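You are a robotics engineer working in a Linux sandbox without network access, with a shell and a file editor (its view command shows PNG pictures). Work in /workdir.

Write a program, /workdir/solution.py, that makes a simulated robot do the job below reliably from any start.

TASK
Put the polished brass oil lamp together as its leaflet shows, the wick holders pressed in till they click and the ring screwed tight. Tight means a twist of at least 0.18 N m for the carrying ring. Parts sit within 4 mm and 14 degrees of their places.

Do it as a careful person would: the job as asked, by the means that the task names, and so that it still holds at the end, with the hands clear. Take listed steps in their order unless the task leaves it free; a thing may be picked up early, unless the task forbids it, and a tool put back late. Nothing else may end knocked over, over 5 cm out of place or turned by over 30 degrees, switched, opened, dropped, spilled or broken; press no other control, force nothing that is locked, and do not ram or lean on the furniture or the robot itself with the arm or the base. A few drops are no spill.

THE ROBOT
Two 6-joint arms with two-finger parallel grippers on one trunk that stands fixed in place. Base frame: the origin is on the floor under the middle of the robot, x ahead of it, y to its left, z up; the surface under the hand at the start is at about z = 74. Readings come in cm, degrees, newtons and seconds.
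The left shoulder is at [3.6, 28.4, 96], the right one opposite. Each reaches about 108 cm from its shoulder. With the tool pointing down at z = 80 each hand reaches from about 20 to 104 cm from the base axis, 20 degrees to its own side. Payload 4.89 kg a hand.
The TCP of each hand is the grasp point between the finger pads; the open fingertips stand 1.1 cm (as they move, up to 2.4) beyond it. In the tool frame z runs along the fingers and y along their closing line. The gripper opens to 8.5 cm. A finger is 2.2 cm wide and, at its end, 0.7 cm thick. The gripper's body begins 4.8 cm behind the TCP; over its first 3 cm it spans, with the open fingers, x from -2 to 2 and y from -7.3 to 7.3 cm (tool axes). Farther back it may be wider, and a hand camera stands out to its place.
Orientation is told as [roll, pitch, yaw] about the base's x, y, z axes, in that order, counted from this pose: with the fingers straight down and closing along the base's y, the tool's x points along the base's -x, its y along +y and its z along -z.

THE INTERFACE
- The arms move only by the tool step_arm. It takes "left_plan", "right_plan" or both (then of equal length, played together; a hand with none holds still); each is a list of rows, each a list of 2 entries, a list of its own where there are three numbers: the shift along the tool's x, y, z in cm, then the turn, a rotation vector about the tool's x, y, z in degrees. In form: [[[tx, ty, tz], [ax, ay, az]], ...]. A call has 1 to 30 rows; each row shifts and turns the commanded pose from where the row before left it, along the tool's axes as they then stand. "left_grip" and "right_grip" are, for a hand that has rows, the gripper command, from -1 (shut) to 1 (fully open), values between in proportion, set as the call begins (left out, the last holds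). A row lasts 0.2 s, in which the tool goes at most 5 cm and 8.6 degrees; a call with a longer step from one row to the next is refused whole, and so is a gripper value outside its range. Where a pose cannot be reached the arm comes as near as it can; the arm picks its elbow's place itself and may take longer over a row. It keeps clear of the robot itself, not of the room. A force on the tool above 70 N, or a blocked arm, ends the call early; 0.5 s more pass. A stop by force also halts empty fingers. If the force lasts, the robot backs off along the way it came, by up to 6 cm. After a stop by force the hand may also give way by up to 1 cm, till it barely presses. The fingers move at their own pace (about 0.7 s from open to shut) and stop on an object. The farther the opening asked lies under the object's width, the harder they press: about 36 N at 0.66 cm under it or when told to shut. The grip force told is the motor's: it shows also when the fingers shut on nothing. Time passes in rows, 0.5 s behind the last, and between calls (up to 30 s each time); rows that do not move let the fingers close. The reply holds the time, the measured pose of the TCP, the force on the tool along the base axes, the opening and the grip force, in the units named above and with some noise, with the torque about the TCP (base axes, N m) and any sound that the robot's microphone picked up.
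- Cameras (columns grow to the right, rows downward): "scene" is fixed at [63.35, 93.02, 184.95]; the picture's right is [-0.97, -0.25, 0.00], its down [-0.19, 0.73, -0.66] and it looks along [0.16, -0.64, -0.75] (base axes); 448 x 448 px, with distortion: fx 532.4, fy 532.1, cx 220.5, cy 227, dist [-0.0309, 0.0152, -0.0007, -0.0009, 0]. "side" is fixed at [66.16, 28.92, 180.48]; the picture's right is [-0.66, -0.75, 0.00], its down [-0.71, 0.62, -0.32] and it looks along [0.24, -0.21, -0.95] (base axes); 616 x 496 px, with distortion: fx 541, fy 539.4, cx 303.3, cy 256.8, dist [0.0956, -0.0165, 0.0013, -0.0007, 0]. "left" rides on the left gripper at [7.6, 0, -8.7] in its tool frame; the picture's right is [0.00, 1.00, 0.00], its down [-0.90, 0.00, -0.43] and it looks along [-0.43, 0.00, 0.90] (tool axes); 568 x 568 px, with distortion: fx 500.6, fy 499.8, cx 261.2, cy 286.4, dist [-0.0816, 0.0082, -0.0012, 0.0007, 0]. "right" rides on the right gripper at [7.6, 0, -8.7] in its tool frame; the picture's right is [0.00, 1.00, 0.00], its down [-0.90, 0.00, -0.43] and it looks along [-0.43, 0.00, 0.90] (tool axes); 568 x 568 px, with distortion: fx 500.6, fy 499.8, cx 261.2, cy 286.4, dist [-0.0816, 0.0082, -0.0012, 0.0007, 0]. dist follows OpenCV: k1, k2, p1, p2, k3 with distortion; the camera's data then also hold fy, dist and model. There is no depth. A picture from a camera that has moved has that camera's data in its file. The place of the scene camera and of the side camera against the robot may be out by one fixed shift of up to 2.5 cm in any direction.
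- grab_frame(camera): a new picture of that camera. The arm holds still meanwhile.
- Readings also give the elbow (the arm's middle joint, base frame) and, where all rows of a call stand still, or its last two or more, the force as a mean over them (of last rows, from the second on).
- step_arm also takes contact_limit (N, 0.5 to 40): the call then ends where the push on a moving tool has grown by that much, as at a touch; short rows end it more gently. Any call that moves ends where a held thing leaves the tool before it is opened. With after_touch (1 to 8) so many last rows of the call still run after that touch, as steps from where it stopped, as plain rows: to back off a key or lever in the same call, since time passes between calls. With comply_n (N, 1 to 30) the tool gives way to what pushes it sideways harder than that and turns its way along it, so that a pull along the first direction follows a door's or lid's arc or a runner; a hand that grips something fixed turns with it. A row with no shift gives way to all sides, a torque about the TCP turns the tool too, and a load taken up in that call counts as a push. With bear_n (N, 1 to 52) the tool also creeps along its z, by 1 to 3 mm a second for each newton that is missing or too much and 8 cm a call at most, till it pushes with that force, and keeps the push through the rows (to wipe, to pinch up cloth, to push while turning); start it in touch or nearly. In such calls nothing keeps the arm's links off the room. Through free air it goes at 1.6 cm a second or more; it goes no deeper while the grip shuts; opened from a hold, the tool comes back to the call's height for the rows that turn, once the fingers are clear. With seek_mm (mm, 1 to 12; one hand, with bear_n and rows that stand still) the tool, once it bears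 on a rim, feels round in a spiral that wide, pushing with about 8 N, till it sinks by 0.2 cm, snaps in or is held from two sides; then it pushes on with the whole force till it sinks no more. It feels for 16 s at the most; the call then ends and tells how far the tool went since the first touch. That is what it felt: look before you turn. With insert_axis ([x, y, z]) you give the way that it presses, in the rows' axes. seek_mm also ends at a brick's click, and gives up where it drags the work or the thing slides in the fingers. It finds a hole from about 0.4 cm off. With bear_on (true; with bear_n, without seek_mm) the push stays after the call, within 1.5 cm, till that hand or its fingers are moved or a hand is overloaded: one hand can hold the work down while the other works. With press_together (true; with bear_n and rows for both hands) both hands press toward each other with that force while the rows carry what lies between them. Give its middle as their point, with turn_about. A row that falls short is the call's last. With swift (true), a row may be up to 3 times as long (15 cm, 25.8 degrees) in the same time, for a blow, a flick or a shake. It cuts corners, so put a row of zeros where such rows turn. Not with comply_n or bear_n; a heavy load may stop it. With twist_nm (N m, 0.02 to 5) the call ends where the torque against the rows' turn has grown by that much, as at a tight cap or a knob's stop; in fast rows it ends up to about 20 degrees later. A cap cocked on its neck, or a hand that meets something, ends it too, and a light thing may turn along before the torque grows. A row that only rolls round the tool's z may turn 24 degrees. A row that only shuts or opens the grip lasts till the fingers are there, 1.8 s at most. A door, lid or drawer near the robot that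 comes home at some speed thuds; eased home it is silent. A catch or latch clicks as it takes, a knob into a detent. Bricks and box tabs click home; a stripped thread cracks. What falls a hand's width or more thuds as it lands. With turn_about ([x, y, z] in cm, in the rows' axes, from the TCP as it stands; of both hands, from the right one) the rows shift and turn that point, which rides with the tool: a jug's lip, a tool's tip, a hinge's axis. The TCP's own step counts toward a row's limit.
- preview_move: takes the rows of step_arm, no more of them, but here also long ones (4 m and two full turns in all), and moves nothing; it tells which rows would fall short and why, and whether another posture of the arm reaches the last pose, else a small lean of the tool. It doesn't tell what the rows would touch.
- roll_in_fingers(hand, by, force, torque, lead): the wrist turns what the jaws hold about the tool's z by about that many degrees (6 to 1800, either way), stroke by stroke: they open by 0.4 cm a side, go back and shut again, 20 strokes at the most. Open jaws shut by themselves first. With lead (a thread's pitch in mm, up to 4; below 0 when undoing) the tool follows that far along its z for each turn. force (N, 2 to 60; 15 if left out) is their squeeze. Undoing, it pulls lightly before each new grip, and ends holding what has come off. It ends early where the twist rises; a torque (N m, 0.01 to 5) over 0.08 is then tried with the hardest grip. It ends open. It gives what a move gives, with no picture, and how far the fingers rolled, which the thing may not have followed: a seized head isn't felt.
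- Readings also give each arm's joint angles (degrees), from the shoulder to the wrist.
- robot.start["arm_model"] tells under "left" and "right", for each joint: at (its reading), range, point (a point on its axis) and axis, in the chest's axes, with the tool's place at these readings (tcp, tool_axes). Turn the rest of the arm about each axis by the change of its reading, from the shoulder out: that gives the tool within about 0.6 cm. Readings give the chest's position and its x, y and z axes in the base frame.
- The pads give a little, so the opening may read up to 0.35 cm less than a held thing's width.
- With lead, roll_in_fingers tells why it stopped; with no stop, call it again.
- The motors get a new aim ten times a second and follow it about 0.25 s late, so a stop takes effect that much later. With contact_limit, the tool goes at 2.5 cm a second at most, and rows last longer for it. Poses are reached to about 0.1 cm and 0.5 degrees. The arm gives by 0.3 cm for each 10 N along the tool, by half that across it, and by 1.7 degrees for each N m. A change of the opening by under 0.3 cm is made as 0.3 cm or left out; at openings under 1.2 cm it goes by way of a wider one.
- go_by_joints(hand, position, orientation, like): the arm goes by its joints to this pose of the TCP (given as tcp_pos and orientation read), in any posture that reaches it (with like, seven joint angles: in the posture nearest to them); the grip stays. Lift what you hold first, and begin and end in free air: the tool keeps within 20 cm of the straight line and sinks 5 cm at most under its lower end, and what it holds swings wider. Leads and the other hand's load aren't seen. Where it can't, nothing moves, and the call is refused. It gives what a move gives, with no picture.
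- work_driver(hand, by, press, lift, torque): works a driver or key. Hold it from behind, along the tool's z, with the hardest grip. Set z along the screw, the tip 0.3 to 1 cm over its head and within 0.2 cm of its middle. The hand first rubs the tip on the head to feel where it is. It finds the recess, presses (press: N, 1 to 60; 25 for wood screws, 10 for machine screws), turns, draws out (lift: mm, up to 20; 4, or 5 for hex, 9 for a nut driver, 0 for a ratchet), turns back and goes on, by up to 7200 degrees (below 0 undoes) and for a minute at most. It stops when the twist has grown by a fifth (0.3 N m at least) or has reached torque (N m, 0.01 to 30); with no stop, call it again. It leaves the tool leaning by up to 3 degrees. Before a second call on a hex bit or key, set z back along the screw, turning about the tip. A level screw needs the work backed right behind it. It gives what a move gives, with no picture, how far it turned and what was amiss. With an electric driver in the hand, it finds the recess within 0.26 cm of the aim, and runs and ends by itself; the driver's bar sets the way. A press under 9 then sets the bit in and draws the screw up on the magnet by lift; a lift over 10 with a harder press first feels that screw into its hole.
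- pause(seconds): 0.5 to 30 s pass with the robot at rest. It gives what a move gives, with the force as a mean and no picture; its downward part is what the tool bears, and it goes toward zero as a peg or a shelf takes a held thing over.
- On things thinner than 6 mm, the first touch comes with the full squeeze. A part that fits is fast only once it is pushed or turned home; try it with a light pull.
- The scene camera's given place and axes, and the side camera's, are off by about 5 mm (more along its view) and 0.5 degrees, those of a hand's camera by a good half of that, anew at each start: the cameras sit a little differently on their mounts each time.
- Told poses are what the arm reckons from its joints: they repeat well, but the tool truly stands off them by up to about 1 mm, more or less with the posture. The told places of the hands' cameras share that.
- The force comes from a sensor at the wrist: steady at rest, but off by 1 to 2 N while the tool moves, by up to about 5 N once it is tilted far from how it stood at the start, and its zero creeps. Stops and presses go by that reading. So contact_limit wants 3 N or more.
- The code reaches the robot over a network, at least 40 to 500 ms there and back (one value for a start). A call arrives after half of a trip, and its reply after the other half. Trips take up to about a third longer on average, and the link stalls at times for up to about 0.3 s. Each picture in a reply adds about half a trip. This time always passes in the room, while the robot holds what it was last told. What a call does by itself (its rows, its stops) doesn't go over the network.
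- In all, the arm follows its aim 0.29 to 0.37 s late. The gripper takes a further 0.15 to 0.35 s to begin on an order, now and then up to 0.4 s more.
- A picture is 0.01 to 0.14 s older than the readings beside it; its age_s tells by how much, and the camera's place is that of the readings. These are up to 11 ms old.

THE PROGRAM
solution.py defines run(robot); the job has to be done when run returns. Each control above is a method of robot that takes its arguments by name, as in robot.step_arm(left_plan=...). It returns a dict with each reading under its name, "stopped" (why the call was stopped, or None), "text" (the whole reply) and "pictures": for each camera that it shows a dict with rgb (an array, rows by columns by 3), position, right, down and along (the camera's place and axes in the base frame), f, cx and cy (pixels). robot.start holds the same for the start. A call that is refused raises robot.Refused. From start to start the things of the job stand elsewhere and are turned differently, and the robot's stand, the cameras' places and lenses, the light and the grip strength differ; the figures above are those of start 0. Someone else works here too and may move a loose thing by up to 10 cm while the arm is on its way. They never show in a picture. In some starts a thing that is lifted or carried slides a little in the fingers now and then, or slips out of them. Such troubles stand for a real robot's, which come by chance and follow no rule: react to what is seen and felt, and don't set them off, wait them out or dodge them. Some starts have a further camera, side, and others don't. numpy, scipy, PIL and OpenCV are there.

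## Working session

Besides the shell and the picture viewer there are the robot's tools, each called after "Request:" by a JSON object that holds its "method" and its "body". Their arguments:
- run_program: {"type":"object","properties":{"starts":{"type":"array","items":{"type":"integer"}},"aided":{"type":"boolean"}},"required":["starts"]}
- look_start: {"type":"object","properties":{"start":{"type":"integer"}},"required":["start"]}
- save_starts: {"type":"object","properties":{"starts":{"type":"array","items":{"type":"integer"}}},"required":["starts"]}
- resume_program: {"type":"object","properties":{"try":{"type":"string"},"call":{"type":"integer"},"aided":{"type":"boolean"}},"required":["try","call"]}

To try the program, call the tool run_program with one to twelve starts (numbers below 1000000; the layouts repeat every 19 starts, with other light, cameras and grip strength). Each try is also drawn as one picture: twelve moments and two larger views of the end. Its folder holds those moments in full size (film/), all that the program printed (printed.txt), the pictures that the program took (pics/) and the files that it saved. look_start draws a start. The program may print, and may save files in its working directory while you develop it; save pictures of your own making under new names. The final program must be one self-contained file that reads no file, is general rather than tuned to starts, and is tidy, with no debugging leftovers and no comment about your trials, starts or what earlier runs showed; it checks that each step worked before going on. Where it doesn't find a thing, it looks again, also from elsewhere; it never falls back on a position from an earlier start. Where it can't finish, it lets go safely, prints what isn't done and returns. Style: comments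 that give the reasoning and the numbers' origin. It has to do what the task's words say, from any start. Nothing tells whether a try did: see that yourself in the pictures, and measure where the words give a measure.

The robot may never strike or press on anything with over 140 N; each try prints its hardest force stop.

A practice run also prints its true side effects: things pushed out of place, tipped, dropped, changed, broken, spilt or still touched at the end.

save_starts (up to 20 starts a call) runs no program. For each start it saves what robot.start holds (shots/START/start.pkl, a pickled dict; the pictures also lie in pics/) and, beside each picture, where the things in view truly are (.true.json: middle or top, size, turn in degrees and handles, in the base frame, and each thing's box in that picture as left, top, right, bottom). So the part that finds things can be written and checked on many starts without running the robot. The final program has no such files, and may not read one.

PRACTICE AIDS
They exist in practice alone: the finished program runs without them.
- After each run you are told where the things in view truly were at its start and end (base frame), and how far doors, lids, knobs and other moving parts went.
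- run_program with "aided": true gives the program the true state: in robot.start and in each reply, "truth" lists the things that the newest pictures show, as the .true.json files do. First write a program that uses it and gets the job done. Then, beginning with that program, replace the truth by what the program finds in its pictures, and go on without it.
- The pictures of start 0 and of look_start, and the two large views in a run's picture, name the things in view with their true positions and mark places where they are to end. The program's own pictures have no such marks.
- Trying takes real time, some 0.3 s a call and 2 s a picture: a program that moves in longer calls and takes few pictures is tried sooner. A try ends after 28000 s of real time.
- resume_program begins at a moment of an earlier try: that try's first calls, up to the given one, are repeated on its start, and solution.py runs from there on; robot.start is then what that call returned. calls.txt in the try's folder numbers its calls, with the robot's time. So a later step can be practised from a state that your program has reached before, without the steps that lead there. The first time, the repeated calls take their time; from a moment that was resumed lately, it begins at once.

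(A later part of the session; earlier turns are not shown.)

```bash
cd /workdir/dev; cat m4_robot.py m6_arms.py
```

```text
# ------------------------------------------------------------------ the arm and the gripper

DOWN = np.diag([-1.0, 1.0, -1.0])        # tool axes with the fingers straight down
FULL_OPEN = 8.5
# Hand camera in the tool's axes; it looks 25.7 degrees across the fingers.
CAMERA = pose((7.6, 0, -8.7), turn(Y, -25.7) @ turn(Z, 90))
# Link lengths as robot.start['arm_model'] gives them; the arms are mirror images.
UPPER_ARM, FOREARM, WRIST_ASIDE, WRIST_LINK, TOOL_LENGTH = 42.5, 39.2, 13.4, 10.0, 24.2
SHOULDER = vec(6, 42, 96)
SIDE = {'left': 1, 'right': -1}
# Joint ranges, drawn in from the stops, the straight elbow and the folded wrist.
JOINT_LOW, JOINT_HIGH = vec(-100, -60, 9, -30, 26, -170), vec(100, 105, 150, 255, 154, 170)


def tool_axes(heading, lean):
    """Fingers pointing down, then leant toward the heading. Lean above 0 puts the camera underneath."""
    return turn(Z, heading) @ turn(Y, -lean) @ DOWN


def wrist_axes(hand):
    return np.array([[-1, 0, 0], [0, 0, -SIDE[hand]], [0, -SIDE[hand], 0]], float)


def joints_for(hand, T):
    """The six joint angles for a tool pose (elbow up, wrist as at the start), or None."""
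    side = SIDE[hand]
    wrist = T[:3, 3] - TOOL_LENGTH * T[:3, 2] - SHOULDER * (1, side, 1)
    out = np.hypot(wrist[0], wrist[1])
    if out < 2 * WRIST_ASIDE:
        return None
    swing = heading_of(wrist) + side * np.degrees(np.arcsin(WRIST_ASIDE / out))
    plane = turn(Z, swing)
    wrist, z = wrist @ plane, T[:3, 2] @ plane
    tip = np.degrees(np.arccos(np.clip(-side * z[1], -1, 1)))
    pitch = np.arctan2(-z[0], -z[2])
    ahead, up = wrist[0] - WRIST_LINK * np.cos(pitch), wrist[2] + WRIST_LINK * np.sin(pitch)
    cosine = (ahead ** 2 + up ** 2 - UPPER_ARM ** 2 - FOREARM ** 2) / (2 * UPPER_ARM * FOREARM)
    if abs(cosine) > 1:
        return None
    elbow = np.arccos(cosine)
    lift = np.arctan2(ahead, up) - np.arctan2(FOREARM * np.sin(elbow), UPPER_ARM + FOREARM * np.cos(elbow))
    roll = (plane @ turn(Y, np.degrees(pitch)) @ turn(X, side * tip)).T @ T[:3, :3] @ wrist_axes(hand).T
    q = vec(-side * swing, *np.degrees([lift, elbow, lift + elbow - pitch]), tip,
            np.degrees(np.arctan2(roll[0, 2], roll[0, 0])))
    return q if np.all((q >= JOINT_LOW) & (q <= JOINT_HIGH)) else None


def arm_pose(hand, q):
    """The tool pose for these joint angles, and the arm as balls (x, y, z, radius)."""
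    side = SIDE[hand]
    plane = turn(Z, -side * q[0])
    inward = -side * plane[:, 1]
    elbow = SHOULDER * (1, side, 1) + plane @ turn(Y, q[1]) @ Z * UPPER_ARM + 0.7 * inward
    first = elbow + plane @ turn(Y, q[1] + q[2]) @ Z * FOREARM
    second = first + (WRIST_ASIDE - 0.7) * inward
    link = plane @ turn(Y, q[1] + q[2] - q[3])
    third = second + WRIST_LINK * link[:, 0]
    R = link @ turn(X, side * q[4]) @ turn(Y, q[5]) @ wrist_axes(hand)
    tubes = ((elbow, first, 9, 5.5), (first - inward, second, 4, 4.6),
             (second - 3 * link[:, 0], third, 4, 4.6), (third - 3 * R[:, 2], third + 8 * R[:, 2], 4, 4.4))
    balls = np.vstack([np.c_[np.linspace(a, b, n), np.full(n, r)] for a, b, n, r in tubes])
    return pose(third + TOOL_LENGTH * R[:, 2], R), balls


def shell(hand, q, margin):
    """Points this far outside an arm and its gripper, to keep the other arm off it."""
    T, balls = arm_pose(hand, q)
    gripper = vec((0, 0, -12, 6), (8, 0, -10, 2.5), (0, 4, -5, 4), (0, -4, -5, 4), (0, 0, 0.5, 4))
    upper = np.linspace(SHOULDER * (1, SIDE[hand], 1), balls[0, :3], 8) - SIDE[hand] * WRIST_ASIDE * turn(
        Z, -SIDE[hand] * q[0])[:, 1]
    balls = np.vstack([balls, np.c_[apply(T, gripper[:, :3]), gripper[:, 3]], np.c_[upper, np.full(8, 7.5)]])
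    rays = unit(np.random.default_rng(0).normal(size=(120, 3)))
    return (balls[:, None, :3] + rays * (balls[:, None, 3:] + margin)).reshape(-1, 3)


def fingertip(opening):
    """How far the fingertips stand beyond the TCP: they swing on links 5.75 cm long."""
    return np.sqrt(5.75 ** 2 - (3.7 - (FULL_OPEN - opening) / 2) ** 2) - 3.3


def gripper_boxes(opening):
    """The gripper as boxes (pose, half sizes, rounding) in the tool's axes; the pads come first."""
    inner, tip = opening / 2, fingertip(opening)

    def link(a, b, half_x, r):
        a, b = vec(0, *a), vec(0, *b)
        return pose((a + b) / 2, np.c_[X, np.cross(unit(b - a), X), unit(b - a)]), (half_x - r, 0, norm(b - a) / 2), r

    one_side = [
        (pose((0, inner + 0.37, tip - 1.87)), (1.1, 0.37, 1.87), 0),
        (pose((0, inner + 0.95, tip - 2.3)), (0.75, 0.25, 1.9), 0),
        link((inner + 0.8, tip - 4.2), (inner + 2.5, tip - 4.4), 1.7, 0.65),
        link((inner + 2.5, tip - 4.4), (6.0, -6.4 - 0.26 * opening), 1.5, 0.7),
        link((inner + 0.8, tip - 4.2), (1.3, -7.7), 1.95, 0.6)]
    mirror = np.diag([1.0, -1, 1, 1])
    return [part for T, half, r in one_side for part in ((T, half, r), (mirror @ T @ mirror, half, r))] + [
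        (pose((0, 0, -7.3)), (1.5, 3.3, 2.0), 0.5),                       # palm
        (pose((0, 0, -13.0)), (0.9, 0.9, 0.9), 2.9),                      # housing
        (pose((-4.7, 0, -10.1)), (1.2, 1.6, 2.2), 0),                     # plug on its back
        (pose((8.2, 0, -9.9), turn(Y, -25.7)), (1.3, 1.3, 1.3), 0),       # camera
        (pose((5.3, 0, -11.4), turn(Y, -25.7)), (2.2, 0.5, 0.5), 0)]      # its stalk


@functools.lru_cache(None)
def gripper_mesh(opening, fingers_only):
    """The gripper as something that hides things; its own camera has only the fingers in view."""
    return Mesh(*[placed(box(h[0] + r, h[1] + r, -h[2] - r, h[2] + r, material=BLACK), T)
                  for T, h, r in gripper_boxes(opening)[:10 if fingers_only else None]])


class Room:
    """The table top and the points of all that stands on it: tells how much room a pose leaves."""

    # Least gaps: fingers to things and to the table, gripper's body, arm, carried part.
    FINGER_GAP, TABLE_GAP, BODY_GAP, ARM_GAP, LOAD_GAP = 0.2, 0.03, 0.55, 1.5, 0.7

    def __init__(self, table, points):
        self.table, self.points, self.tree = table, points, cKDTree(points)
        self.shapes, self.known = {}, {}

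    def spare(self, hand, T, opening, load=None):
        """Room (cm, 2 at most) beyond the least gaps; below 0 the pose won't do."""
        key = (hand, opening, np.round(T[:3] + 1e-4, 2).tobytes())
            self.known[key] = self.gripper_spare(hand, T, opening)
        spare = self.known[key]
        if load is not None and spare > 0:
            points = apply(T, load)
            nearest = self.tree.query(points, distance_upper_bound=3.0)[0].min()
            spare = min(spare, min(nearest, points[:, 2].min() - self.table) - self.LOAD_GAP)
        return spare

    def gripper_spare(self, hand, T, opening):
        q = joints_for(hand, T)
        if q is None:
            return -9.0
        balls = arm_pose(hand, q)[1]
        arm = np.minimum(self.tree.query(balls[:, :3], distance_upper_bound=10)[0], balls[:, 2] - self.table)
        # The hand, its camera included, has to stay off its own forearm and first wrist joint.
        own = norm(balls[:11, None, :3] - apply(T, [(8.2, 0, -9.9), (0, 5, -6), (0, -5, -6)])) - balls[:11, 3:]
        spare = min((arm - balls[:, 3]).min() - self.ARM_GAP, own.min() - 4.0, 2.0)
        if opening not in self.shapes:
            self.shapes[opening] = [np.array(column, float) for column in zip(*gripper_boxes(opening))]
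        frames, half, rounding = self.shapes[opening]
        frames = T @ frames
        low = frames[:, 2, 3] - (np.abs(frames[:, 2, :3]) * half).sum(1) - rounding - self.table
        if low[:4].min() < self.TABLE_GAP:
            return low[:4].min() - self.TABLE_GAP
        spare = min(spare, low[4:].min() - self.BODY_GAP)
        reach = norm(half) + rounding + 2.5
        for n, near in enumerate(self.tree.query_ball_point(frames[:, :3, 3], reach, return_sorted=False)):
            if near and spare > 0:
                outside = np.abs((self.points[near] - frames[n, :3, 3]) @ frames[n, :3, :3]) - half[n]
                gap = norm(np.maximum(outside, 0)).min() - rounding[n]
                spare = min(spare, gap - (self.FINGER_GAP if n < 4 else self.BODY_GAP))
        return spare

    def column(self, hand, T, rise, opening):
        """Least spare room on the straight way up from T."""
        spare = 2.0
        for height in np.linspace(0, rise, int(np.ceil(rise / 2.0)) + 1):
            spare = min(spare, self.spare(hand, shifted(T, height * Z), opening))
            if spare < 0:
                break
        return spare


# ------------------------------------------------------------------ moving

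class Trouble(Exception):
    """A step did not go as planned; it is safe to look again and retry."""


class Lost(Exception):
    """The job can't be finished."""


class Arms:
    """The robot's controls, in poses of the base frame."""

    def __init__(self, robot):
        self.robot, self.reply = robot, robot.start
        self.heard = ''

    def call(self, control, **arguments):
        try:
            reply = getattr(self.robot, control)(**arguments)
        except self.robot.Refused as refusal:
            raise Trouble(f'{control} was refused: {refusal}')
        if 'left_tcp_pos' in reply:
            self.reply = reply
        self.heard += ' '.join(line for line in reply['text'].splitlines() if line.startswith('heard'))
        return reply

    def tool(self, hand):
        R = Rotation.from_euler('xyz', self.reply[hand + '_orientation'], degrees=True).as_matrix()
        return pose(self.reply[hand + '_tcp_pos'], R @ DOWN)

    def joints(self, hand):
        return np.delete(vec(*self.reply[hand + '_joint angles']), 2)     # the third of seven is a dummy

    def opening(self, hand):
        return self.reply[hand + '_opening']

    def force(self, hand):
        return vec(*self.reply.get(hand + '_mean force', self.reply[hand + '_force']))

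    def twist(self, hand):
        """The torque on the tool about the upright (N m), as a mean: one reading scatters by 0.03."""
        readings = []
        for _ in range(3):
            self.hold_still(hand, 1)
            readings.append(self.reply[hand + '_moment'][2])
        return np.mean(readings)

    def rows(self, hand, rows, opening=None, **options):
        if opening is not None:
            options[hand + '_grip'] = float(np.clip(2 * opening / FULL_OPEN - 1, -1, 1))
        return self.call('step_arm', **{hand + '_plan': rows}, **options)['stopped']

    def hold_still(self, hand, count=2, opening=None, **options):
        return self.rows(hand, [[[0, 0, 0], [0, 0, 0]]] * count, opening, **options)

    def grip(self, hand, opening):
        self.hold_still(hand, 1, opening)
        # The gripper may begin late, so wait until it has come to rest.
        for _ in range(4):
            before = self.opening(hand)
            if opening > 0 and abs(before - opening) < 0.12:
                break
            self.hold_still(hand, 1)
            if abs(self.opening(hand) - before) < 0.03:
                break
        return self.opening(hand)

    def follow(self, hand, poses, step=3.5, swing=7.5, opening=None, **options):
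        """Straight stretches through the poses, at most step cm and swing degrees a row.
        Tells why it was stopped, or None."""
        rows, at = [], self.tool(hand)
        for goal in poses:
            way = max(norm(goal[:3, 3] - at[:3, 3]) / step, norm(rotvec(at[:3, :3].T @ goal[:3, :3])) / swing)
            count = max(1, int(np.ceil(way)))
            marks = [blend(at, goal, n / count) for n in range(count + 1)]
            for a, b in zip(marks, marks[1:]):
                move = inverse(a) @ b
                rows.append([move[:3, 3].tolist(), rotvec(move[:3, :3]).tolist()])
            at = goal
        for first in range(0, len(rows), 30):
            stopped = self.rows(hand, rows[first:first + 30], opening, **options)
            if stopped:
                return stopped
        return None

    def go(self, hand, poses, **options):
        """Like follow, for moves that must neither touch nor lose anything."""
        stopped = self.follow(hand, poses, **options)
        if stopped:
            raise Trouble(stopped)
        if norm(self.tool(hand)[:3, 3] - poses[-1][:3, 3]) > 1.0:
            raise Trouble(f'the {hand} hand fell short of its goal')

    def rise(self, hand, by, step=1.5):
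        self.go(hand, [shifted(self.tool(hand), by * Z)], step=step)

    def relieve(self, hand, force):
        """Shifts the aim of a tool that is in touch so that the force on it falls by about so much.
        Arm and pads were measured to give 0.055 cm a newton along the tool and 0.025 across it."""
        give = vec(0.025, 0.025, 0.055) * (force @ self.tool(hand)[:3, :3])
        self.rows(hand, [[give.tolist(), [0, 0, 0]]] + [[[0, 0, 0], [0, 0, 0]]] * 2)

    def settle(self, hand, goal, within=0.05):
        """Brings the tool close to a pose in free air. The joints stick on tiny steps, so each
        correction is a hop that comes down from the same side."""
        for _ in range(4):
            error = inverse(goal) @ self.tool(hand)
            if norm((goal[:3, :3] @ error[:3, 3])[:2]) < within and norm(error[:3, 3]) < 0.25 \
                    and norm(rotvec(error[:3, :3])) < 0.6:
                break
            self.go(hand, [shifted(goal, vec(-0.25, 0.35, 0.5)), goal], step=0.35)

    def picture(self, hand, mount):
        return View(self.call('grab_frame', camera=hand)['pictures'][hand], hand, mount,
                    {h: self.tool(h) for h in HANDS}, {h: self.opening(h) for h in HANDS})


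def joint_way(hand, q0, q1):
    """Tool poses, at most a row apart, on the straight line between two sets of joint angles."""
    fine = [arm_pose(hand, q)[0] for q in np.linspace(q0, q1, 9)]
    way = max(max(norm(b[:3, 3] - a[:3, 3]) / 3.4, norm(rotvec(a[:3, :3].T @ b[:3, :3])) / 7.3)
              for a, b in zip(fine, fine[1:]))
    return [arm_pose(hand, q)[0] for q in np.linspace(q0, q1, int(np.ceil(8 * way)) + 1)[1:]]


def find_way(room, hand, start, q_start, goal, opening, load=None):
    """Poses from start to goal: up, across and down again, as low as leaves good room.
    Going across by the joints keeps every pose in reach and turns the wrist the right way round."""
    base = SHOULDER * (1, SIDE[hand], 0)

    def raised(T, level):
        """T lifted to the level, and drawn toward the arm's base as far as its reach needs."""
        inward = unit((base - T[:3, 3]) * (1, 1, 0))
        for back in range(0, 30, 2):
            higher = shifted(T, max(level - T[2, 3], 0) * Z + back * inward)
            if joints_for(hand, higher) is not None:
                return higher
        return T

    def line(A, B):
        count = int(np.ceil(norm(B[:3, 3] - A[:3, 3]) / 3.0))
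        return [blend(A, B, n / count) for n in range(1, count + 1)]

    ends = [room.spare(hand, T, opening, load) for T in (start, goal)]
    best = (-np.inf, None)
    for height in (0, 12, 16, 21, 26, 31, 37):
        up, over = raised(start, room.table + height), raised(goal, room.table + height)
        q0, q1 = joints_for(hand, up), joints_for(hand, over)
        if q1 is None:
            continue
        way = line(start, up) + joint_way(hand, q_start if q0 is None else q0, q1) + line(over, goal) or [goal]
        # Near the two ends there can't be more room than they have; farther off 1.8 cm is asked.
        worst = np.inf
        for A, B in zip([start] + way, way):
            for T in (blend(A, B, 0.5), B):
                asked = min(1.8, *[min(end, 1.8) - 0.1 + 0.15 * norm(T[:3, 3] - E[:3, 3])
                                   for end, E in zip(ends, (start, goal))])
                worst = min(worst, room.spare(hand, T, opening, load) - asked)
        if worst >= 0:
            return way
        if worst > best[0]:
            best = (worst, way)
    if best[0] > -0.6:
        return best[1]
    raise Trouble(f'no free way for the {hand} hand')
```

```bash
cd /workdir/dev; cat m7_plan.py m8_bench.py
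```

```text
# ------------------------------------------------------------------ choosing grasps

class Place:
    """Somewhere to put a part: its pose on the host (None: in the base frame), the turn about the
    upright after which it fits again (0: any), and how deep it goes into or onto the host."""

    def __init__(self, host, local, spin, depth=0.0, screwed=False):
        self.host, self.local, self.spin, self.depth, self.screwed = host, local, spin, depth, screwed
        self.cost = 0.0                        # of the carries that are left from here on

    def suits(self, grip, T, held):
        """Whether a part that rests at T may be brought here in this grip."""
        if self.screwed:
            # The wrist's last joint does the screwing, so the tool has to be in line with the thread.
            bite = fingertip(grip.width) - apply(held, grip.point)[2]
            return grip.cost == 0 and held[2, 2] < -0.999 and norm(held[:2, 3]) < 0.15 and bite > 0.8
        lean = angle_between((self.pose() @ inverse(held))[:3, 2], -Z)
        return lean < 100 and not (grip.rough and abs(self.pose()[2, 2] - T[2, 2]) > 0.05)

    def pose(self, angle=0):
        local = turned(self.local, turn(Z, angle), self.local[:3, 3])
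        return self.host.T @ local if self.host else local


class Transfer:
    """One carry: the hand, its grip, the part's pose in the tool's axes, the opening on the way
    in and out, and the place with the part's turn on it."""

    def __init__(self, cost, hand, grip, held, opening, place, angle):
        self.cost, self.hand, self.grip, self.held, self.opening = cost, hand, grip, held, opening
        self.place, self.angle = place, angle

    def is_like(self, hand, held):
        return hand == self.hand and abs(angle_between(held[:3, 2], Z) - angle_between(self.held[:3, 2], Z)) < 6


RISE = 5.0          # a hand comes straight down from this far over its grasp, and leaves that way


def strain(hand, T):
    """How awkward a pose is for the arm: it grows near the joints' limits; infinite out of reach."""
    q = joints_for(hand, T)
    if q is None:
        return np.inf
    margin = np.minimum(q - JOINT_LOW, JOINT_HIGH - q)
    return (np.maximum(1 - margin / 20, 0) ** 2).sum() + abs(q[5]) / 500 + abs(q[4] - 90) / 400


def grasps(kind, T, table):
    """Ways to take a part that rests at T: (cost, grip, tool poses that are all alike to the part).
    The fingers always close along a level line."""
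    upright = abs(T[2, 2]) > 0.97
    ways = []
    for grip in kind.grips:
        if grip.lines:
            lines = [line for line in np.array(grip.lines) @ T[:3, :3].T if abs(line[2]) < 0.2]
            headings = [heading_of(line) + quarter for line in lines for quarter in (90, -90)]
        else:
            headings = heading_of(T[:3, 0 if upright else 2]) + np.arange(0, 360, 15 if upright else 180)
        point, tip = apply(T, grip.point), fingertip(grip.width)
        corners = np.array([(x, y, tip) for x in (-1.1, 1.1) for y in (-grip.width / 2, grip.width / 2)])
        # Where on the pad the contact may lie: across it, and how far behind its tip.
        across, bite = (a.ravel() for a in np.meshgrid(np.linspace(-0.9, 0.9, 19), np.arange(0.2, 2.7, 0.04)))
        contacts = np.c_[across, 0 * across, tip - bite]
        costs = grip.cost + 0.3 / np.minimum(bite, 1.1 - np.abs(across)) + 0.1 * bite + 0.05 * np.abs(across)
        for alike in [headings] if upright and len(headings) else [[h] for h in headings]:
            for lean in range(-64, 65, 4):
                axes = [tool_axes(heading, lean) for heading in alike]
                pads = point + (corners - contacts[:, None]) @ axes[0].T
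                fits = (apply(inverse(T), pads)[..., 2].min(1) >= grip.floor) & (pads[..., 2].min(1) >= table + 0.09)
                # Beside the best hold, some at the pads' rims for tight corners and a deep one for far places.
                for n in {np.where(some, costs, np.inf).argmin() for some in (
                        fits, *[fits & part for part in (bite < 0.5, bite > 2.5, across < -0.75, across > 0.75)])
                        if some.any()}:
                    ways.append((costs[n] + abs(lean) / 150, grip, [pose(point - R @ contacts[n], R) for R in axes]))
    return sorted(ways, key=lambda way: way[0])


def easiest(hand, tools, rise, width, opening, rooms):
    """Of these tool poses the one that suits the arm and leaves good room, shut and on the
    way up with the fingers open: its cost (infinite if there is none) and its number."""
    choice = (np.inf, 0)
    for cost, n in sorted((strain(hand, tool), n) for n, tool in enumerate(tools)):
        if cost >= choice[0]:
            break
        spare = rooms[-1].spare(hand, tools[n], width)
        for room in rooms:
            spare = min(spare, room.column(hand, tools[n], rise, opening)) if spare >= 0 else spare
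        if spare >= 0:
            choice = min(choice, (cost + 0.6 * max(0.6 - spare, 0) + strain(hand, shifted(tools[n], rise * Z)) / 2, n))
    return choice


def easiest_take(hand, grip, tools, rooms):
    """Cost, tool pose and opening for one of these like grasps, as wide open as there is room; or None."""
    for slack in (2.2, 1.2, 0.7):
        opening = min(grip.width + slack, FULL_OPEN)
        cost, n = easiest(hand, tools, RISE, grip.width, opening, rooms)
        if cost < np.inf:
            return cost + 0.6 / slack, tools[n], opening
    return None


def is_handy(kind, T, room):
    """Whether there is a fair choice of firm grasps for a part at T."""
    rooms = (Room(room.table, apply(T, kind.mesh.skin)), room)
    takes = (easiest_take(hand, grip, tools, rooms)
             for _, grip, tools in grasps(kind, T, room.table) if not grip.rough for hand in HANDS)
    return len(list(itertools.islice(filter(None, takes), 8))) == 8


def best_transfer(kind, T, places, room, failed=(), enough=0.6):
    """An easy single carry of a part from T to one of the places, or None. The room holds
    everything but the part. Grasps like those of failed carries count as harder."""
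    rooms = (Room(room.table, apply(T, kind.mesh.skin)), room)
    best = None
    for cost, grip, tools in grasps(kind, T, room.table):
        if best and cost + enough + min(place.cost for place in places) >= best.cost:
            break
        suited = [place for place in places if place.suits(grip, T, inverse(tools[0]) @ T)]
        for hand in HANDS if suited else ():
            take = easiest_take(hand, grip, tools, rooms)
            if not take:
                continue
            taking, tool, opening = take
            held = inverse(tool) @ T
            taking += cost + 0.7 * sum(other.is_like(hand, held) for other in failed)
            for place in suited:
                if not best or taking + place.cost < best.cost:
                    angles = range(0, 360, place.spin or 15)
                    putting, n = easiest(hand, [place.pose(angle) @ inverse(held) for angle in angles],
                                         place.depth + 1.5, grip.width, opening, (room,))
                    if taking + putting + place.cost < (best.cost if best else np.inf):
                        best = Transfer(taking + putting + place.cost, hand, grip, held, opening, place, angles[n])
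    return best


def free_spots(room, radius, near, count=3):
    """Clear spots on the table where both hands work well, the roomiest and nearest first."""
    spots = np.array([(x, y, room.table) for x in range(68, 88, 2) for y in range(-34, 46, 2)], float)
    clear = cKDTree(room.points[:, :2]).query(spots[:, :2])[0] - radius
    merit = np.minimum(clear, 9) - 0.06 * norm(spots - near) - 0.08 * np.abs(spots[:, 1]) - 0.05 * spots[:, 0]
    chosen = []
    for n in np.argsort(-merit):
        if clear[n] > 2.5 and len(chosen) < count and all(norm(spots[n] - spot) > 12 for spot in chosen):
            chosen.append(spots[n])
    return chosen


def stands_at(spot, kind):
    """The places in which a part can be left on this spot of the table."""
    for rest in kind.rests:
        spin = kind.spin if abs(rest[2, 2]) > 0.999 else 360
        for heading in range(0, spin or 1, 30):
            yield Place(None, pose(spot, turn(Z, heading)) @ rest, spin)


def detour(thing, goals, room, failed, count):
    """The first carry of a route to the goals on which the part is put down and taken anew
    so many times, or None."""
    kind = thing.kind
    for spot in free_spots(room, kind.mesh.radius, thing.middle):
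        targets = goals
        for _ in range(count):
            stands = list(stands_at(spot, kind))
            for stand in stands:
                onward = targets and best_transfer(kind, stand.pose(), targets, room, enough=1.1)
                stand.cost = onward.cost if onward else np.inf
            targets = sorted((stand for stand in stands if stand.cost < np.inf), key=lambda stand: stand.cost)[:8]
        transfer = targets and best_transfer(kind, thing.T, targets, room, failed)
        if transfer:
            return transfer
    return None


# ------------------------------------------------------------------ the bench: knowing and moving

EVERYTHING = [FOOT, *STACK, WICK, WICK, WICK, WICK, SHADE, SHADE, BLOCK, RACK]
OTHER = {'left': 'right', 'right': 'left'}
PARK = {hand: pose((48, 52 * SIDE[hand], 106), DOWN) for hand in HANDS}      # off the table's near corners


def aimed(point, heading, dip, away):
    """The tool pose whose camera looks at the point along this heading, dipping by so much, from so far."""
    R = tool_axes(heading, 90 - dip - 25.7)
    return pose(point - R @ apply(CAMERA, away * Z), R)


class Bench:
    """What is known of the table, and the moves and looks that keep it up to date."""

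    def __init__(self, robot):
        self.arms = Arms(robot)
        self.mounts = {hand: Thing() for hand in HANDS}
        self.table = 74.0                      # as the task tells it; the survey refines it
        self.things, self.lamp, self.leaflet = [], [], np.zeros((0, 3))
        self.last_seen = vec(78, 0, self.table)        # where a search begins

    def all(self, kind):
        return [thing for thing in self.things if thing.kind is kind]

    def loose(self):
        return [t for t in self.things if t.kind.grips and not t.hand and t not in self.lamp]

    def missing(self):
        """The kinds that are not accounted for. At first the shades are sought in their rack."""
        kinds = list(EVERYTHING)
        for thing in self.things:
            kinds.remove(thing.kind)
        return [FULL_RACK if kind is RACK else kind for kind in kinds if kind is not SHADE or RACK not in kinds]

    def adopt(self, things):
        for thing in things:
            self.things.append(thing)
            if thing.kind is FOOT:
                # Of the square rod's four like turns, take the one that lets the shades go on unturned.
                thing.T = pose(thing.T[:3, 3], turn(Z, 90 + wrap(heading_of(thing.T[:3, 0]), 90)))
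                self.lamp = [thing]
            elif thing.kind is FULL_RACK:
                thing.kind = RACK
                for local in IN_RACK:
                    self.things.append(Thing(SHADE, thing.T @ local))
                    self.things[-1].place = Place(thing, local, 180, TAB)

    def lose(self, thing):
        middle = apply(self.arms.tool(thing.hand), thing.middle) if thing.hand else thing.middle
        self.last_seen = vec(*middle[:2], self.table)
        self.things.remove(thing)

    def held(self, hand):
        return next((thing for thing in self.things if thing.hand == hand), None)

    def room(self, without=(), more=()):
        return Room(self.table, np.vstack([np.zeros((1, 3)), self.leaflet, *more] + [
            apply(t.T, t.kind.mesh.skin) for t in self.things if not t.hand and t not in without]))

    def look(self, hand):
        return self.arms.picture(hand, self.mounts[hand])

    def move(self, hand, goal, opening=None, down=0.0):
        """Takes a hand to a pose by a free way. The other arm makes room if it is in the way of
        that pose or of the one so far down from it."""
        arms, other, load = self.arms, OTHER[hand], self.held(hand)
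        points = apply(load.T, load.kind.mesh.skin[::3]) if load else None
        width = round(max(arms.opening(hand), opening or 0), 1)

        def way():
            around = shell(other, arms.joints(other), 3.0)
            if min(Room(0, around).spare(hand, T, width, points) for T in (goal, shifted(goal, -down * Z))) < 1:
                raise Trouble(f'the {hand} hand has no room')
            return find_way(self.room(more=[around]), hand, arms.tool(hand), arms.joints(hand), goal, width, points)

        try:
            poses = way()
        except Trouble:
            if goal is PARK[hand]:
                raise
            self.move(other, PARK[other])
            poses = way()
        arms.go(hand, poses, opening=opening)

    def look_from(self, hand, poses, room):
        """A picture from the first of these poses that an empty hand can get to, or None."""
        arms = self.arms
        for T in poses:
            if room.spare(hand, T, FULL_OPEN) > 1.5:
                try:
                    if not np.array_equal(T, arms.tool(hand)):
                        way = find_way(room, hand, arms.tool(hand), arms.joints(hand), T, FULL_OPEN)
                        arms.go(hand, way, opening=FULL_OPEN)
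                except Trouble:
                    continue
                return self.look(hand)
        return None

    def watch(self, point, worker, down):
        """A picture of the point from the idle hand, across the line of sight of the worker's own
        camera, which tells depth poorly. None if that hand finds no place."""
        arms, hand, tool = self.arms, OTHER[worker], self.arms.tool(worker)
        postures = [arms.joints(worker), joints_for(worker, shifted(tool, -down * Z))]
        room = self.room(more=[shell(worker, q, 4.0) for q in postures if q is not None])
        fingers = Room(0, apply(tool, gripper_mesh(round(arms.opening(worker), 1), False).skin[::3]))
        own = heading_of(point - apply(tool, CAMERA[:3, 3]))
        now = arms.tool(hand)

        def cost(T):
            camera = T @ CAMERA
            local, sight = apply(inverse(camera), point), unit(point - camera[:3, 3])
            hidden = fingers.tree.query(point - np.arange(2.5, 15, 0.8)[:, None] * sight)[0].min() < 0.6
            return (abs(abs(wrap(heading_of(sight) - own, 180)) - 70) / 40 + norm(local) / 40 - sight[2] + 2 * hidden
                    + strain(hand, T) + max(angle_between(local, Z) - 14, 0) - 0.4 * (T is now))

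        options = [now] + [aimed(point, heading, dip, away) for heading in range(-150, 151, 15)
                           for dip in (15, 25, 40) for away in (30, 38, 46)]
        ranked = sorted(((cost(T), T) for T in options), key=lambda pair: pair[0])
        return self.look_from(hand, [T for value, T in ranked[:60] if value < 6], room)

    def glance(self, point, heading, dip=62):
        """A picture of the point from about this direction, by whichever hand can take it, or None."""
        arms = self.arms
        for hand in sorted(HANDS, key=lambda h: norm(arms.tool(h)[:3, 3] - point)):
            poses = [aimed(point, heading + aside, dip - flatter, away) for flatter in (0, 12) for away in (38, 46)
                     for aside in (0, 25, -25)]
            poses = [T for T in poses if strain(hand, T) < 1]
            for _ in range(2 if poses else 0):
                view = self.look_from(hand, poses, self.room(more=[shell(OTHER[hand], arms.joints(OTHER[hand]), 4.0)]))
                if view:
                    return view
                self.move(OTHER[hand], PARK[OTHER[hand]])
        return None

    def search(self, kinds):
        """Looks for what is missing until these kinds are found: from three sides where a part was
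        last seen, then all over the table."""
        spots = [vec(x, y, self.table) for x in (70, 95) for y in range(-44, 67, 22)]
        spots.sort(key=lambda spot: norm(spot - self.last_seen))
        looks = [(self.last_seen, heading) for heading in (0, 70, -70)]
        looks += [(spot, heading) for heading in (-35, 35) for spot in spots]
        for spot, heading in looks:
            if not set(kinds) & set(self.missing()):
                break
            view = self.glance(spot, heading)
            if view:
                self.adopt(detect([view], self.things, self.missing(), self.table))

    def notice(self, view):
        """Takes note of parts that were moved into this view. Tells whether there were any."""
        found = detect([view], self.things, [t.kind for t in self.loose()] + self.missing(), self.table)
        for new in found:
            stale = [t for t in self.loose() if t.kind is new.kind and looks_warm(view, t, self.things)[0] < 0.8]
            if stale and new.kind not in self.missing():
                self.things.remove(min(stale, key=lambda t: norm(t.middle - new.middle)))
            if new.kind in self.missing():
                self.adopt([new])
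        return bool(found)

    def survey(self):
        """Finds everything, and the errors of both cameras' mounts, from pictures taken high over the table."""
        views = []
        high = Room(self.table + 20, np.zeros((1, 3)))        # nothing that is unknown yet stands higher

        def visit(hand, T):
            while joints_for(hand, T) is None:
                T = shifted(T, -X)
            arms = self.arms
            arms.go(hand, find_way(high, hand, arms.tool(hand), arms.joints(hand), T, FULL_OPEN), opening=FULL_OPEN)

        for hand, ys in (('left', (12, 33, 54)), ('right', (2, -17, -36))):
            visit(OTHER[hand], PARK[OTHER[hand]])
            stops = [pose((x, y, self.table + 30), DOWN) for x, row in ((58, ys), (80, ys[::-1])) for y in row]
            # Views from three sides tell a shifted mount from shifted things.
            for heading, dip in ((-70, 39), (60, 39), (0, 84)):
                T = aimed(vec(78, 18 * SIDE[hand], self.table + 1), heading, dip, 38)
                stops.append(shifted(T, max(self.table + 27 - T[2, 3], 0) * Z))
            for T in stops:
                visit(hand, T)
                views.append(self.look(hand))
        wanted = self.missing()
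        large = detect(views, [], [kind for kind in wanted if kind.mesh.radius > 4], self.table)
        plays = [Play([mount], np.eye(4), 0.3, 0.3) for mount in self.mounts.values()]
        plays += [wobble(view) for view in views] + [sliding([thing], 1, 10) for thing in large]
        fit(views, large, plays, (14, 9, 5, 3))
        small = detect(views, large, [kind for kind in wanted if kind.mesh.radius <= 4], self.table)
        level = Play(large + small, np.eye(4), (0, 0, 0.1), 0)
        fit(views, large + small, plays + [sliding([thing], 1, 10) for thing in small] + [level], (4, 2, 2))
        self.table += level.frame[2, 3]
        self.leaflet = find_leaflet(views, self.table)
        self.adopt(large + small)
        self.search(self.missing())
```

```bash
cd /workdir/dev; cat m5_find.py dbg.py e5.py lib.py
```

```text
# ------------------------------------------------------------------ finding things

def hidden_by(view, things):
    """The pixels that these things and the grippers cover, with a rim for their errors."""
    stage = Stage(view, [(t.kind.mesh, t.at(view.tools)) for t in things] + view.grippers)
    corners = view.pixels(np.c_[stage.flat.reshape(-1, 2), np.ones(3 * len(stage.flat))])
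    cover = np.zeros(view.warm.shape, np.uint8)
    for triangle in np.clip(corners, -3000, 3000).round().astype(np.int32).reshape(-1, 3, 2):
        cv2.fillConvexPoly(cover, triangle, 1)
    return cv2.dilate(cover, np.ones((11, 11), np.uint8)) > 0


class Blob:
    """A warm patch of a picture that no known thing explains."""

    def __init__(self, view, mask, free, table):
        self.view, self.mask, self.free = view, mask, free
        uv = np.c_[columns, rows]
        self.middle = uv.mean(0)
        self.place = view.on_level(self.middle, table + 1)[0]
        rim = (cv2.dilate(mask.astype(np.uint8), np.ones((9, 9), np.uint8)) > 0) & ~mask
        self.whole = free[rim].mean()
        # Drawings on the leaflet are framed in white, floor tiles by other tiles.
        self.on_table = np.mean(((view.light < 1.45 * np.median(view.light)) & ~view.warm)[rim]) > 0.7
        self.brass = np.median(view.yellow[mask] / view.light[mask]) > 0.42
        steps = np.linspace(-1, 1, 40) * (1.25 * np.abs(uv - self.middle).max() + 4)
        self.grid = self.middle + np.stack(np.meshgrid(steps, steps), -1).reshape(-1, 2)
        self.rays = view.rays(self.grid)[:, :2]

    def read(self, image, shift=0):
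        uv = np.round(self.grid + shift).astype(int)
        inside = self.view.inside(uv, 0)
        return image[uv[:, 1] * inside, uv[:, 0] * inside] & inside

    def overlap(self, kind, T, slide=True):
        """How well the kind's silhouette covers the blob (1 at best), slid onto it; and the slid pose."""
        material = Stage(self.view, [(kind.mesh, T)]).hit(self.rays)[0]
        cover = (material != NOTHING) & (material != COTTON)
        seen = cover & self.read(self.free)
        if not seen.any():
            return 0.0, T
        shift = slide * (self.middle - self.grid[seen].mean(0))
        mask, free = self.read(self.mask, shift), self.read(self.free, shift)
        score = (cover & mask).sum() / max((cover & free | mask).sum(), 1) * min(1, 0.3 + free[cover].mean())
        if (material == COTTON).any():
            white = sample(self.view.light, self.grid + shift) > 1.2 * np.median(self.view.light[::8, ::8])
            score *= 0.8 + 0.2 * (white & ~mask)[material == COTTON].mean()
        a, b = self.view.on_level([self.middle - shift, self.middle], T[2, 3] + 1)
        return score, shifted(T, b - a)

    def guesses(self, kind, table):
        """The best pose, with its overlap, for each way in which the kind can rest."""
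        for rest in kind.rests:
            upright = abs(rest[2, 2]) > 0.999
            x, y, _ = self.view.on_level(self.middle, table + min(apply(rest, kind.mesh.middle)[2], 2))[0]
            tried = []
            for heading in np.arange(0, max(kind.spin, 1) if upright else 360, min(20, 45 / kind.mesh.radius)):
                tried.append(self.overlap(kind, pose((x, y, table), turn(Z, heading)) @ rest))
            score, T = max(tried, key=lambda pair: pair[0])
            yield self.overlap(kind, T)


def blobs_of(view, things, table):
    free = ~hidden_by(view, things)
    free[:3], free[-3:], free[:, :3], free[:, -3:] = False, False, False, False
    count, labels, stats, _ = cv2.connectedComponentsWithStats((view.warm & free).astype(np.uint8))
    blobs = [Blob(view, labels == n, free, table) for n in range(1, count) if stats[n, cv2.CC_STAT_AREA] >= 80]
    return [blob for blob in blobs if blob.on_table and blob.whole > 0.7 and norm(blob.place - view.T[:3, 3]) < 70]


def looks_warm(view, thing, others):
    """The share of the thing's visible brass or wood that is warm in the picture, and the count of samples."""
    stage = view.stage(thing, others)
    if not stage:
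        return 0.0, 0
    local = apply(inverse(view.T) @ stage.bodies[0][1], thing.kind.mesh.skin[::1 + len(thing.kind.mesh.skin) // 200])
    local = local[view.inside(view.pixels(local)) & (local[:, 2] > 1)]
    material, owner, _ = stage.hit(local[:, :2] / local[:, 2:])
    uv = view.pixels(local[(owner == 0) & np.isin(material, (BRASS, WOOD))])
    near_warm = cv2.dilate(view.warm.astype(np.uint8), np.ones((9, 9), np.uint8))
    return sample(near_warm, uv).sum() / max(len(uv), 1), len(uv)


def identify(blob, kinds, views, things, table):
    """The thing of one of these kinds that explains the blob and suits the other views, or None."""
    view = blob.view
    area = blob.mask.sum() * (norm(blob.place - view.T[:3, 3]) / view.f[0]) ** 2
    guesses = [(score, Thing(kind, T)) for kind in kinds if 0.02 < area / len(kind.mesh.skin) < 0.14
               and (blob.brass or kind in (BLOCK, FULL_RACK)) for score, T in blob.guesses(kind, table)]
    best = (0.68, None)
    for score, thing in sorted(guesses, key=lambda pair: -pair[0])[:3]:
        if score > 0.45:
            fit([view], things, [sliding([thing], 1, 10)], (8, 5, 3, 2))
            share = support([view], thing, things)[0]
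            best = max(best, ((blob.overlap(thing.kind, thing.T, False)[0] + share) / 2, thing), key=lambda p: p[0])
    if best[1]:
        best[1].score = best[0]
        shares = [share for share, count in (looks_warm(v, best[1], things) for v in views) if count >= 15]
        if shares and np.median(shares) > 0.6:
            return best[1]
    return None


def detect(views, things, wanted, table):
    """Finds as many as it can of the wanted kinds (a list, with repeats) among the unexplained blobs."""
    found, wanted = [], list(wanted)
    # Blobs that lie whole in a picture are the surest; cut ones are tried after them.
    for least in (0.97, 0.7):
        for view in views:
            for blob in sorted(blobs_of(view, things + found, table), key=lambda b: -b.mask.sum()) if wanted else ():
                if blob.whole >= least and not any(norm(t.middle - blob.place) < 1.5 for t in found):
                    thing = identify(blob, dict.fromkeys(wanted), views, things + found, table)
                    if thing:
                        found.append(thing)
                        wanted.remove(thing.kind)
    return found


def find_leaflet(views, table):
    """Points over the leaflet, which leans back from a straight edge on the table (none if unseen).
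    Cast onto the table, its paper lies behind that edge from wherever it is seen."""
    width, height, slope = 45, 28, 52
    cast = [np.zeros((0, 2))]
    for view in views:
        paper = (view.light > 1.5 * np.median(view.light)) & ~view.warm & ~hidden_by(view, [])
        count, labels, stats, _ = cv2.connectedComponentsWithStats(paper.astype(np.uint8))
        rows, columns = np.nonzero(np.isin(labels, 1 + np.flatnonzero(stats[1:, cv2.CC_STAT_AREA] > 2000))[::3, ::3])
        if len(rows):
            points = view.on_level(3.0 * np.c_[columns, rows], table)
            cast.append(points[norm(points - view.T[:3, 3]) < 70, :2])
    cast = np.vstack(cast)
    if len(cast) < 200:
        return np.zeros((0, 3))

    def edge(heading):
        points = cast @ turn(Z, heading)[:2, :2]
        front = np.partition(points[:, 0], 20)[20]
        return points[points[:, 0] < front + 0.8], front, heading

    points, front, heading = max((edge(heading) for heading in range(-70, 71)), key=lambda e: len(e[0]))
    # An end that wasn't seen may lie on either side.
    low, high = points[:, 1].min(), points[:, 1].max()
    along, up = np.meshgrid(np.arange(min(low, high - width), max(high, low + width) + 1, 1.0), np.arange(0, height, 0.8))
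    return np.c_[front + up.ravel() / np.tan(np.radians(slope)), along.ravel(), table + up.ravel()] @ turn(Z, heading).T


import pickle, os, time as _t, builtins
np.set_printoptions(precision=2,suppress=True,linewidth=220,legacy='1.25')
class DBG:
    n=0; looks=[]
    @staticmethod
    def desc(T):
        h=heading_of(T[:3,1])-90; z=turn(Z,-h)@T[:3,2]
        return f'h{wrap(h):.0f} l{np.degrees(np.arctan2(z[0],-z[2])):.0f}'
    @staticmethod
    def state(b):
        pl=lambda p:p and p.host in b.things and (b.things.index(p.host),p.local,p.spin,p.depth,p.screwed)
        return dict(things=[(t.kind.name,t.T,t.hand,pl(t.place)) for t in b.things],lamp=[b.things.index(t) for t in b.lamp if t in b.things],mounts={h:m.T for h,m in b.mounts.items()},table=b.table,call=DBG.n)
    @staticmethod
    def save(name):
        pickle.dump(dict(DBG.state(DBG.b),leaflet=DBG.b.leaflet),open(f'state_{DBG.n}.pkl','wb')); print(f'  == state {name} at call {DBG.n}')
    @staticmethod
    def load(b,st):
        KN={k.name:k for k in (FOOT,*STACK,WICK,SHADE,BLOCK,RACK)}
        b.things=[]
        for name,T,hand,extra in st['things']:
            t=Thing(KN[name],np.array(T)); t.hand=hand; b.things.append(t)
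        for t,(name,T,hand,p) in zip(b.things,st['things']):
            if p: t.place=Place(b.things[p[0]],*p[1:])
        b.lamp=[b.things[i] for i in st['lamp']]; b.table=st['table']; b.leaflet=np.array(st.get('leaflet',np.zeros((0,3)))); DBG.n=st['call']
        for h in HANDS: b.mounts[h].T=np.array(st['mounts'][h])
    @staticmethod
    def attach(b):
        DBG.b=b; DBG.n=0; call=b.arms.call; look=b.look; log=open('log.txt','w'); lk=open('looks.pkl','wb')
        def call2(control,**a):
            try: r=call(control,**a)
            except Trouble as e: builtins.print('REFUSED',e,file=log,flush=True); raise
            DBG.n+=1
            if control!='grab_frame':
                h='left' if 'left_plan' in a or a.get('hand')=='left' else 'right'
                extra=[l for l in r['text'].splitlines() if not l.startswith(('left_','right_','time','chest','stopped','left joints','right joints'))]
                st=(r['stopped'] or '').replace('the force on the tool changed by as much as was asked; the commanded pose now lies on the row\'s line, as far along as the tool got','TOUCH')
                builtins.print(DBG.n,r['time'],h[0].upper(),len(a.get(h+'_plan',[])),{k.replace(h+'_',''):(round(v,2) if isinstance(v,float) else v) for k,v in a.items() if not k.endswith('plan')} or '',r[h+'_tcp_pos'],DBG.desc(b.arms.tool(h)),'F',r.get(h+'_mean force',r[h+'_force']),r[h+'_moment'],r[h+'_opening'],st[:200],extra or '',file=log,flush=True)
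            else:
                out=[]; tools={h:b.arms.tool(h) for h in HANDS}; DBG.truth=r.get('truth')
                tr=r.get('truth') or []
                for q in (tr['things'] if isinstance(tr,dict) else tr) if b.things else []:
                    mine=[(apply(t.at(tools),t.kind.mesh.middle)-q['centre'],t) for t in b.things if t.kind.name==q['name']]
                    if mine:
                        d,t=min(mine,key=lambda m:norm(m[0])); dt=angle_between(t.at(tools)[:3,2],Z)-q['tilt']
                        if t.hand or norm(d)>.35 or abs(dt)>5: out.append(f"{'HELD' if t.hand else 'OFF'} {q['name']} {d} tilt {dt:+.0f}"+('' if norm(d)<.35 else f" true {q['centre']} t{q['tilt']} y{q['yaw']}"))
                    else: out.append(f"UNKNOWN {q['name']} {q['centre']} t{q['tilt']} y{q['yaw']}")
                builtins.print(DBG.n,'picture',a['camera'],out or '',file=log,flush=True)
            return r
        def look2(hand):
            v=look(hand)
            pickle.dump(dict(DBG.state(b),hand=hand,tools=v.tools,openings={h:b.arms.opening(h) for h in HANDS},truth=DBG.truth),lk); lk.flush()
            return v
        b.arms.call=call2; b.look=look2
        def p2(*a,**k):
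            if not str(a[0]).startswith('  '): builtins.print(DBG.n,*a)
            builtins.print('#',*a,file=log,flush=True)
        globals()['print']=p2


_Job=Job
class Job(_Job):
    def __init__(s,robot):
        super().__init__(robot); DBG.attach(s); s.skip=[]
    def survey(s):
        if STATE: DBG.load(s,STATE); s.skip=[t.kind for t in s.lamp[1:]]
        else: super().survey(); DBG.save('survey')
    def make_ready(s):
        if not s.skip: super().make_ready()
    def mount(s,kind):
        if kind in s.skip: s.skip.remove(kind); return
        super().mount(kind); DBG.save(kind.name)
        if len(s.lamp)==13: print('all on, t =',s.arms.reply['time'])
    def carry(s,t,plan):
        print('  CARRY',t.kind.name,plan.hand,'grip',t.kind.grips.index(plan.grip),DBG.desc(t.T@inverse(plan.held)),'>',DBG.desc(plan.place.pose(plan.angle)@inverse(plan.held)),round(plan.cost,1),t.middle,plan.place.pose()[:3,3])
        return super().carry(t,plan)
import pickle,glob,sys,json,time as _time
for f in sorted(glob.glob('/workdir/dev/m[0-9]_*.py')): exec(compile(open(f).read(),f,'exec'))
np.set_printoptions(precision=2,suppress=True,linewidth=200)
def mkview(p,hand,mount=None,opening=8.5,tools=None,openings=None):
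    u, _, vt = np.linalg.svd(np.c_[p['right'], p['down'], p['along']])
    if tools is None:
        tools={h:pose((0,0,300)) for h in HANDS}; tools[hand]=pose(p['position'],u@vt)@inverse(CAMERA)
    v=View(p,hand,mount or Thing(),tools,openings or {h:opening for h in HANDS}); v.rgb=p['rgb']; return v
def draw(v,things,sc=3,pad=15,which=None,crop=True):
    im=cv2.resize(v.rgb[:,:,::-1].astype(np.uint8),None,fx=sc,fy=sc,interpolation=cv2.INTER_CUBIC); al=[]
    for t in (which or things):
        st=v.stage(t,things)
        if not st: continue
        own,*_=st.outline(0,2.5 if sc>1.5 else 4)
        if not len(own): continue
        uv=(v.project(apply(st.bodies[0][1],own))+.5)*sc-.5; al.append(uv)
        for p in uv: cv2.circle(im,(int(p[0]*4),int(p[1]*4)),4 if sc>1.5 else 2,(255,0,255),-1,shift=2)
    if crop and al:
        al=np.vstack(al); lo=np.maximum(al.min(0)-pad,0).astype(int); hi=(al.max(0)+pad).astype(int); im=im[lo[1]:hi[1],lo[0]:hi[0]]
    return np.ascontiguousarray(im[::-1,::-1])
def sheet(ims,out,W=1800):
    rows=[[]]
    for i in ims:
        if sum(j.shape[1] for j in rows[-1])+i.shape[1]>W: rows.append([])
        rows[-1].append(i)
    rows=[np.hstack([cv2.copyMakeBorder(i,0,max(j.shape[0] for j in r)-i.shape[0],0,0,0) for i in r]) for r in rows if r]
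    W=max(r.shape[1] for r in rows)
    cv2.imwrite(f'/workdir/tmp/{out}.png',np.vstack([cv2.copyMakeBorder(r,0,0,0,W-r.shape[1],0) for r in rows]))
def pics(run):
    """pictures of a run as (number, camera, picture dict)"""
    out=[]
    for f in sorted(glob.glob(f'/workdir/runs/{run}/pics/*.png'),key=lambda f:int(f.split('/')[-1].split('_')[0])):
        n,cam=f.split('/')[-1][:-4].split('_')
        if cam in HANDS:
            p=json.load(open(f[:-4]+'.json')); p['rgb']=cv2.imread(f)[:,:,::-1]; out.append((int(n),cam,p))
    return out
def truth0(start):
    th={}
    for f in glob.glob(f'/workdir/shots/{start%19}/pics/*.true.json'):
        for t in json.load(open(f))['things']: th[(t['name'],tuple(t['centre']))]=t
    return list(th.values())
```

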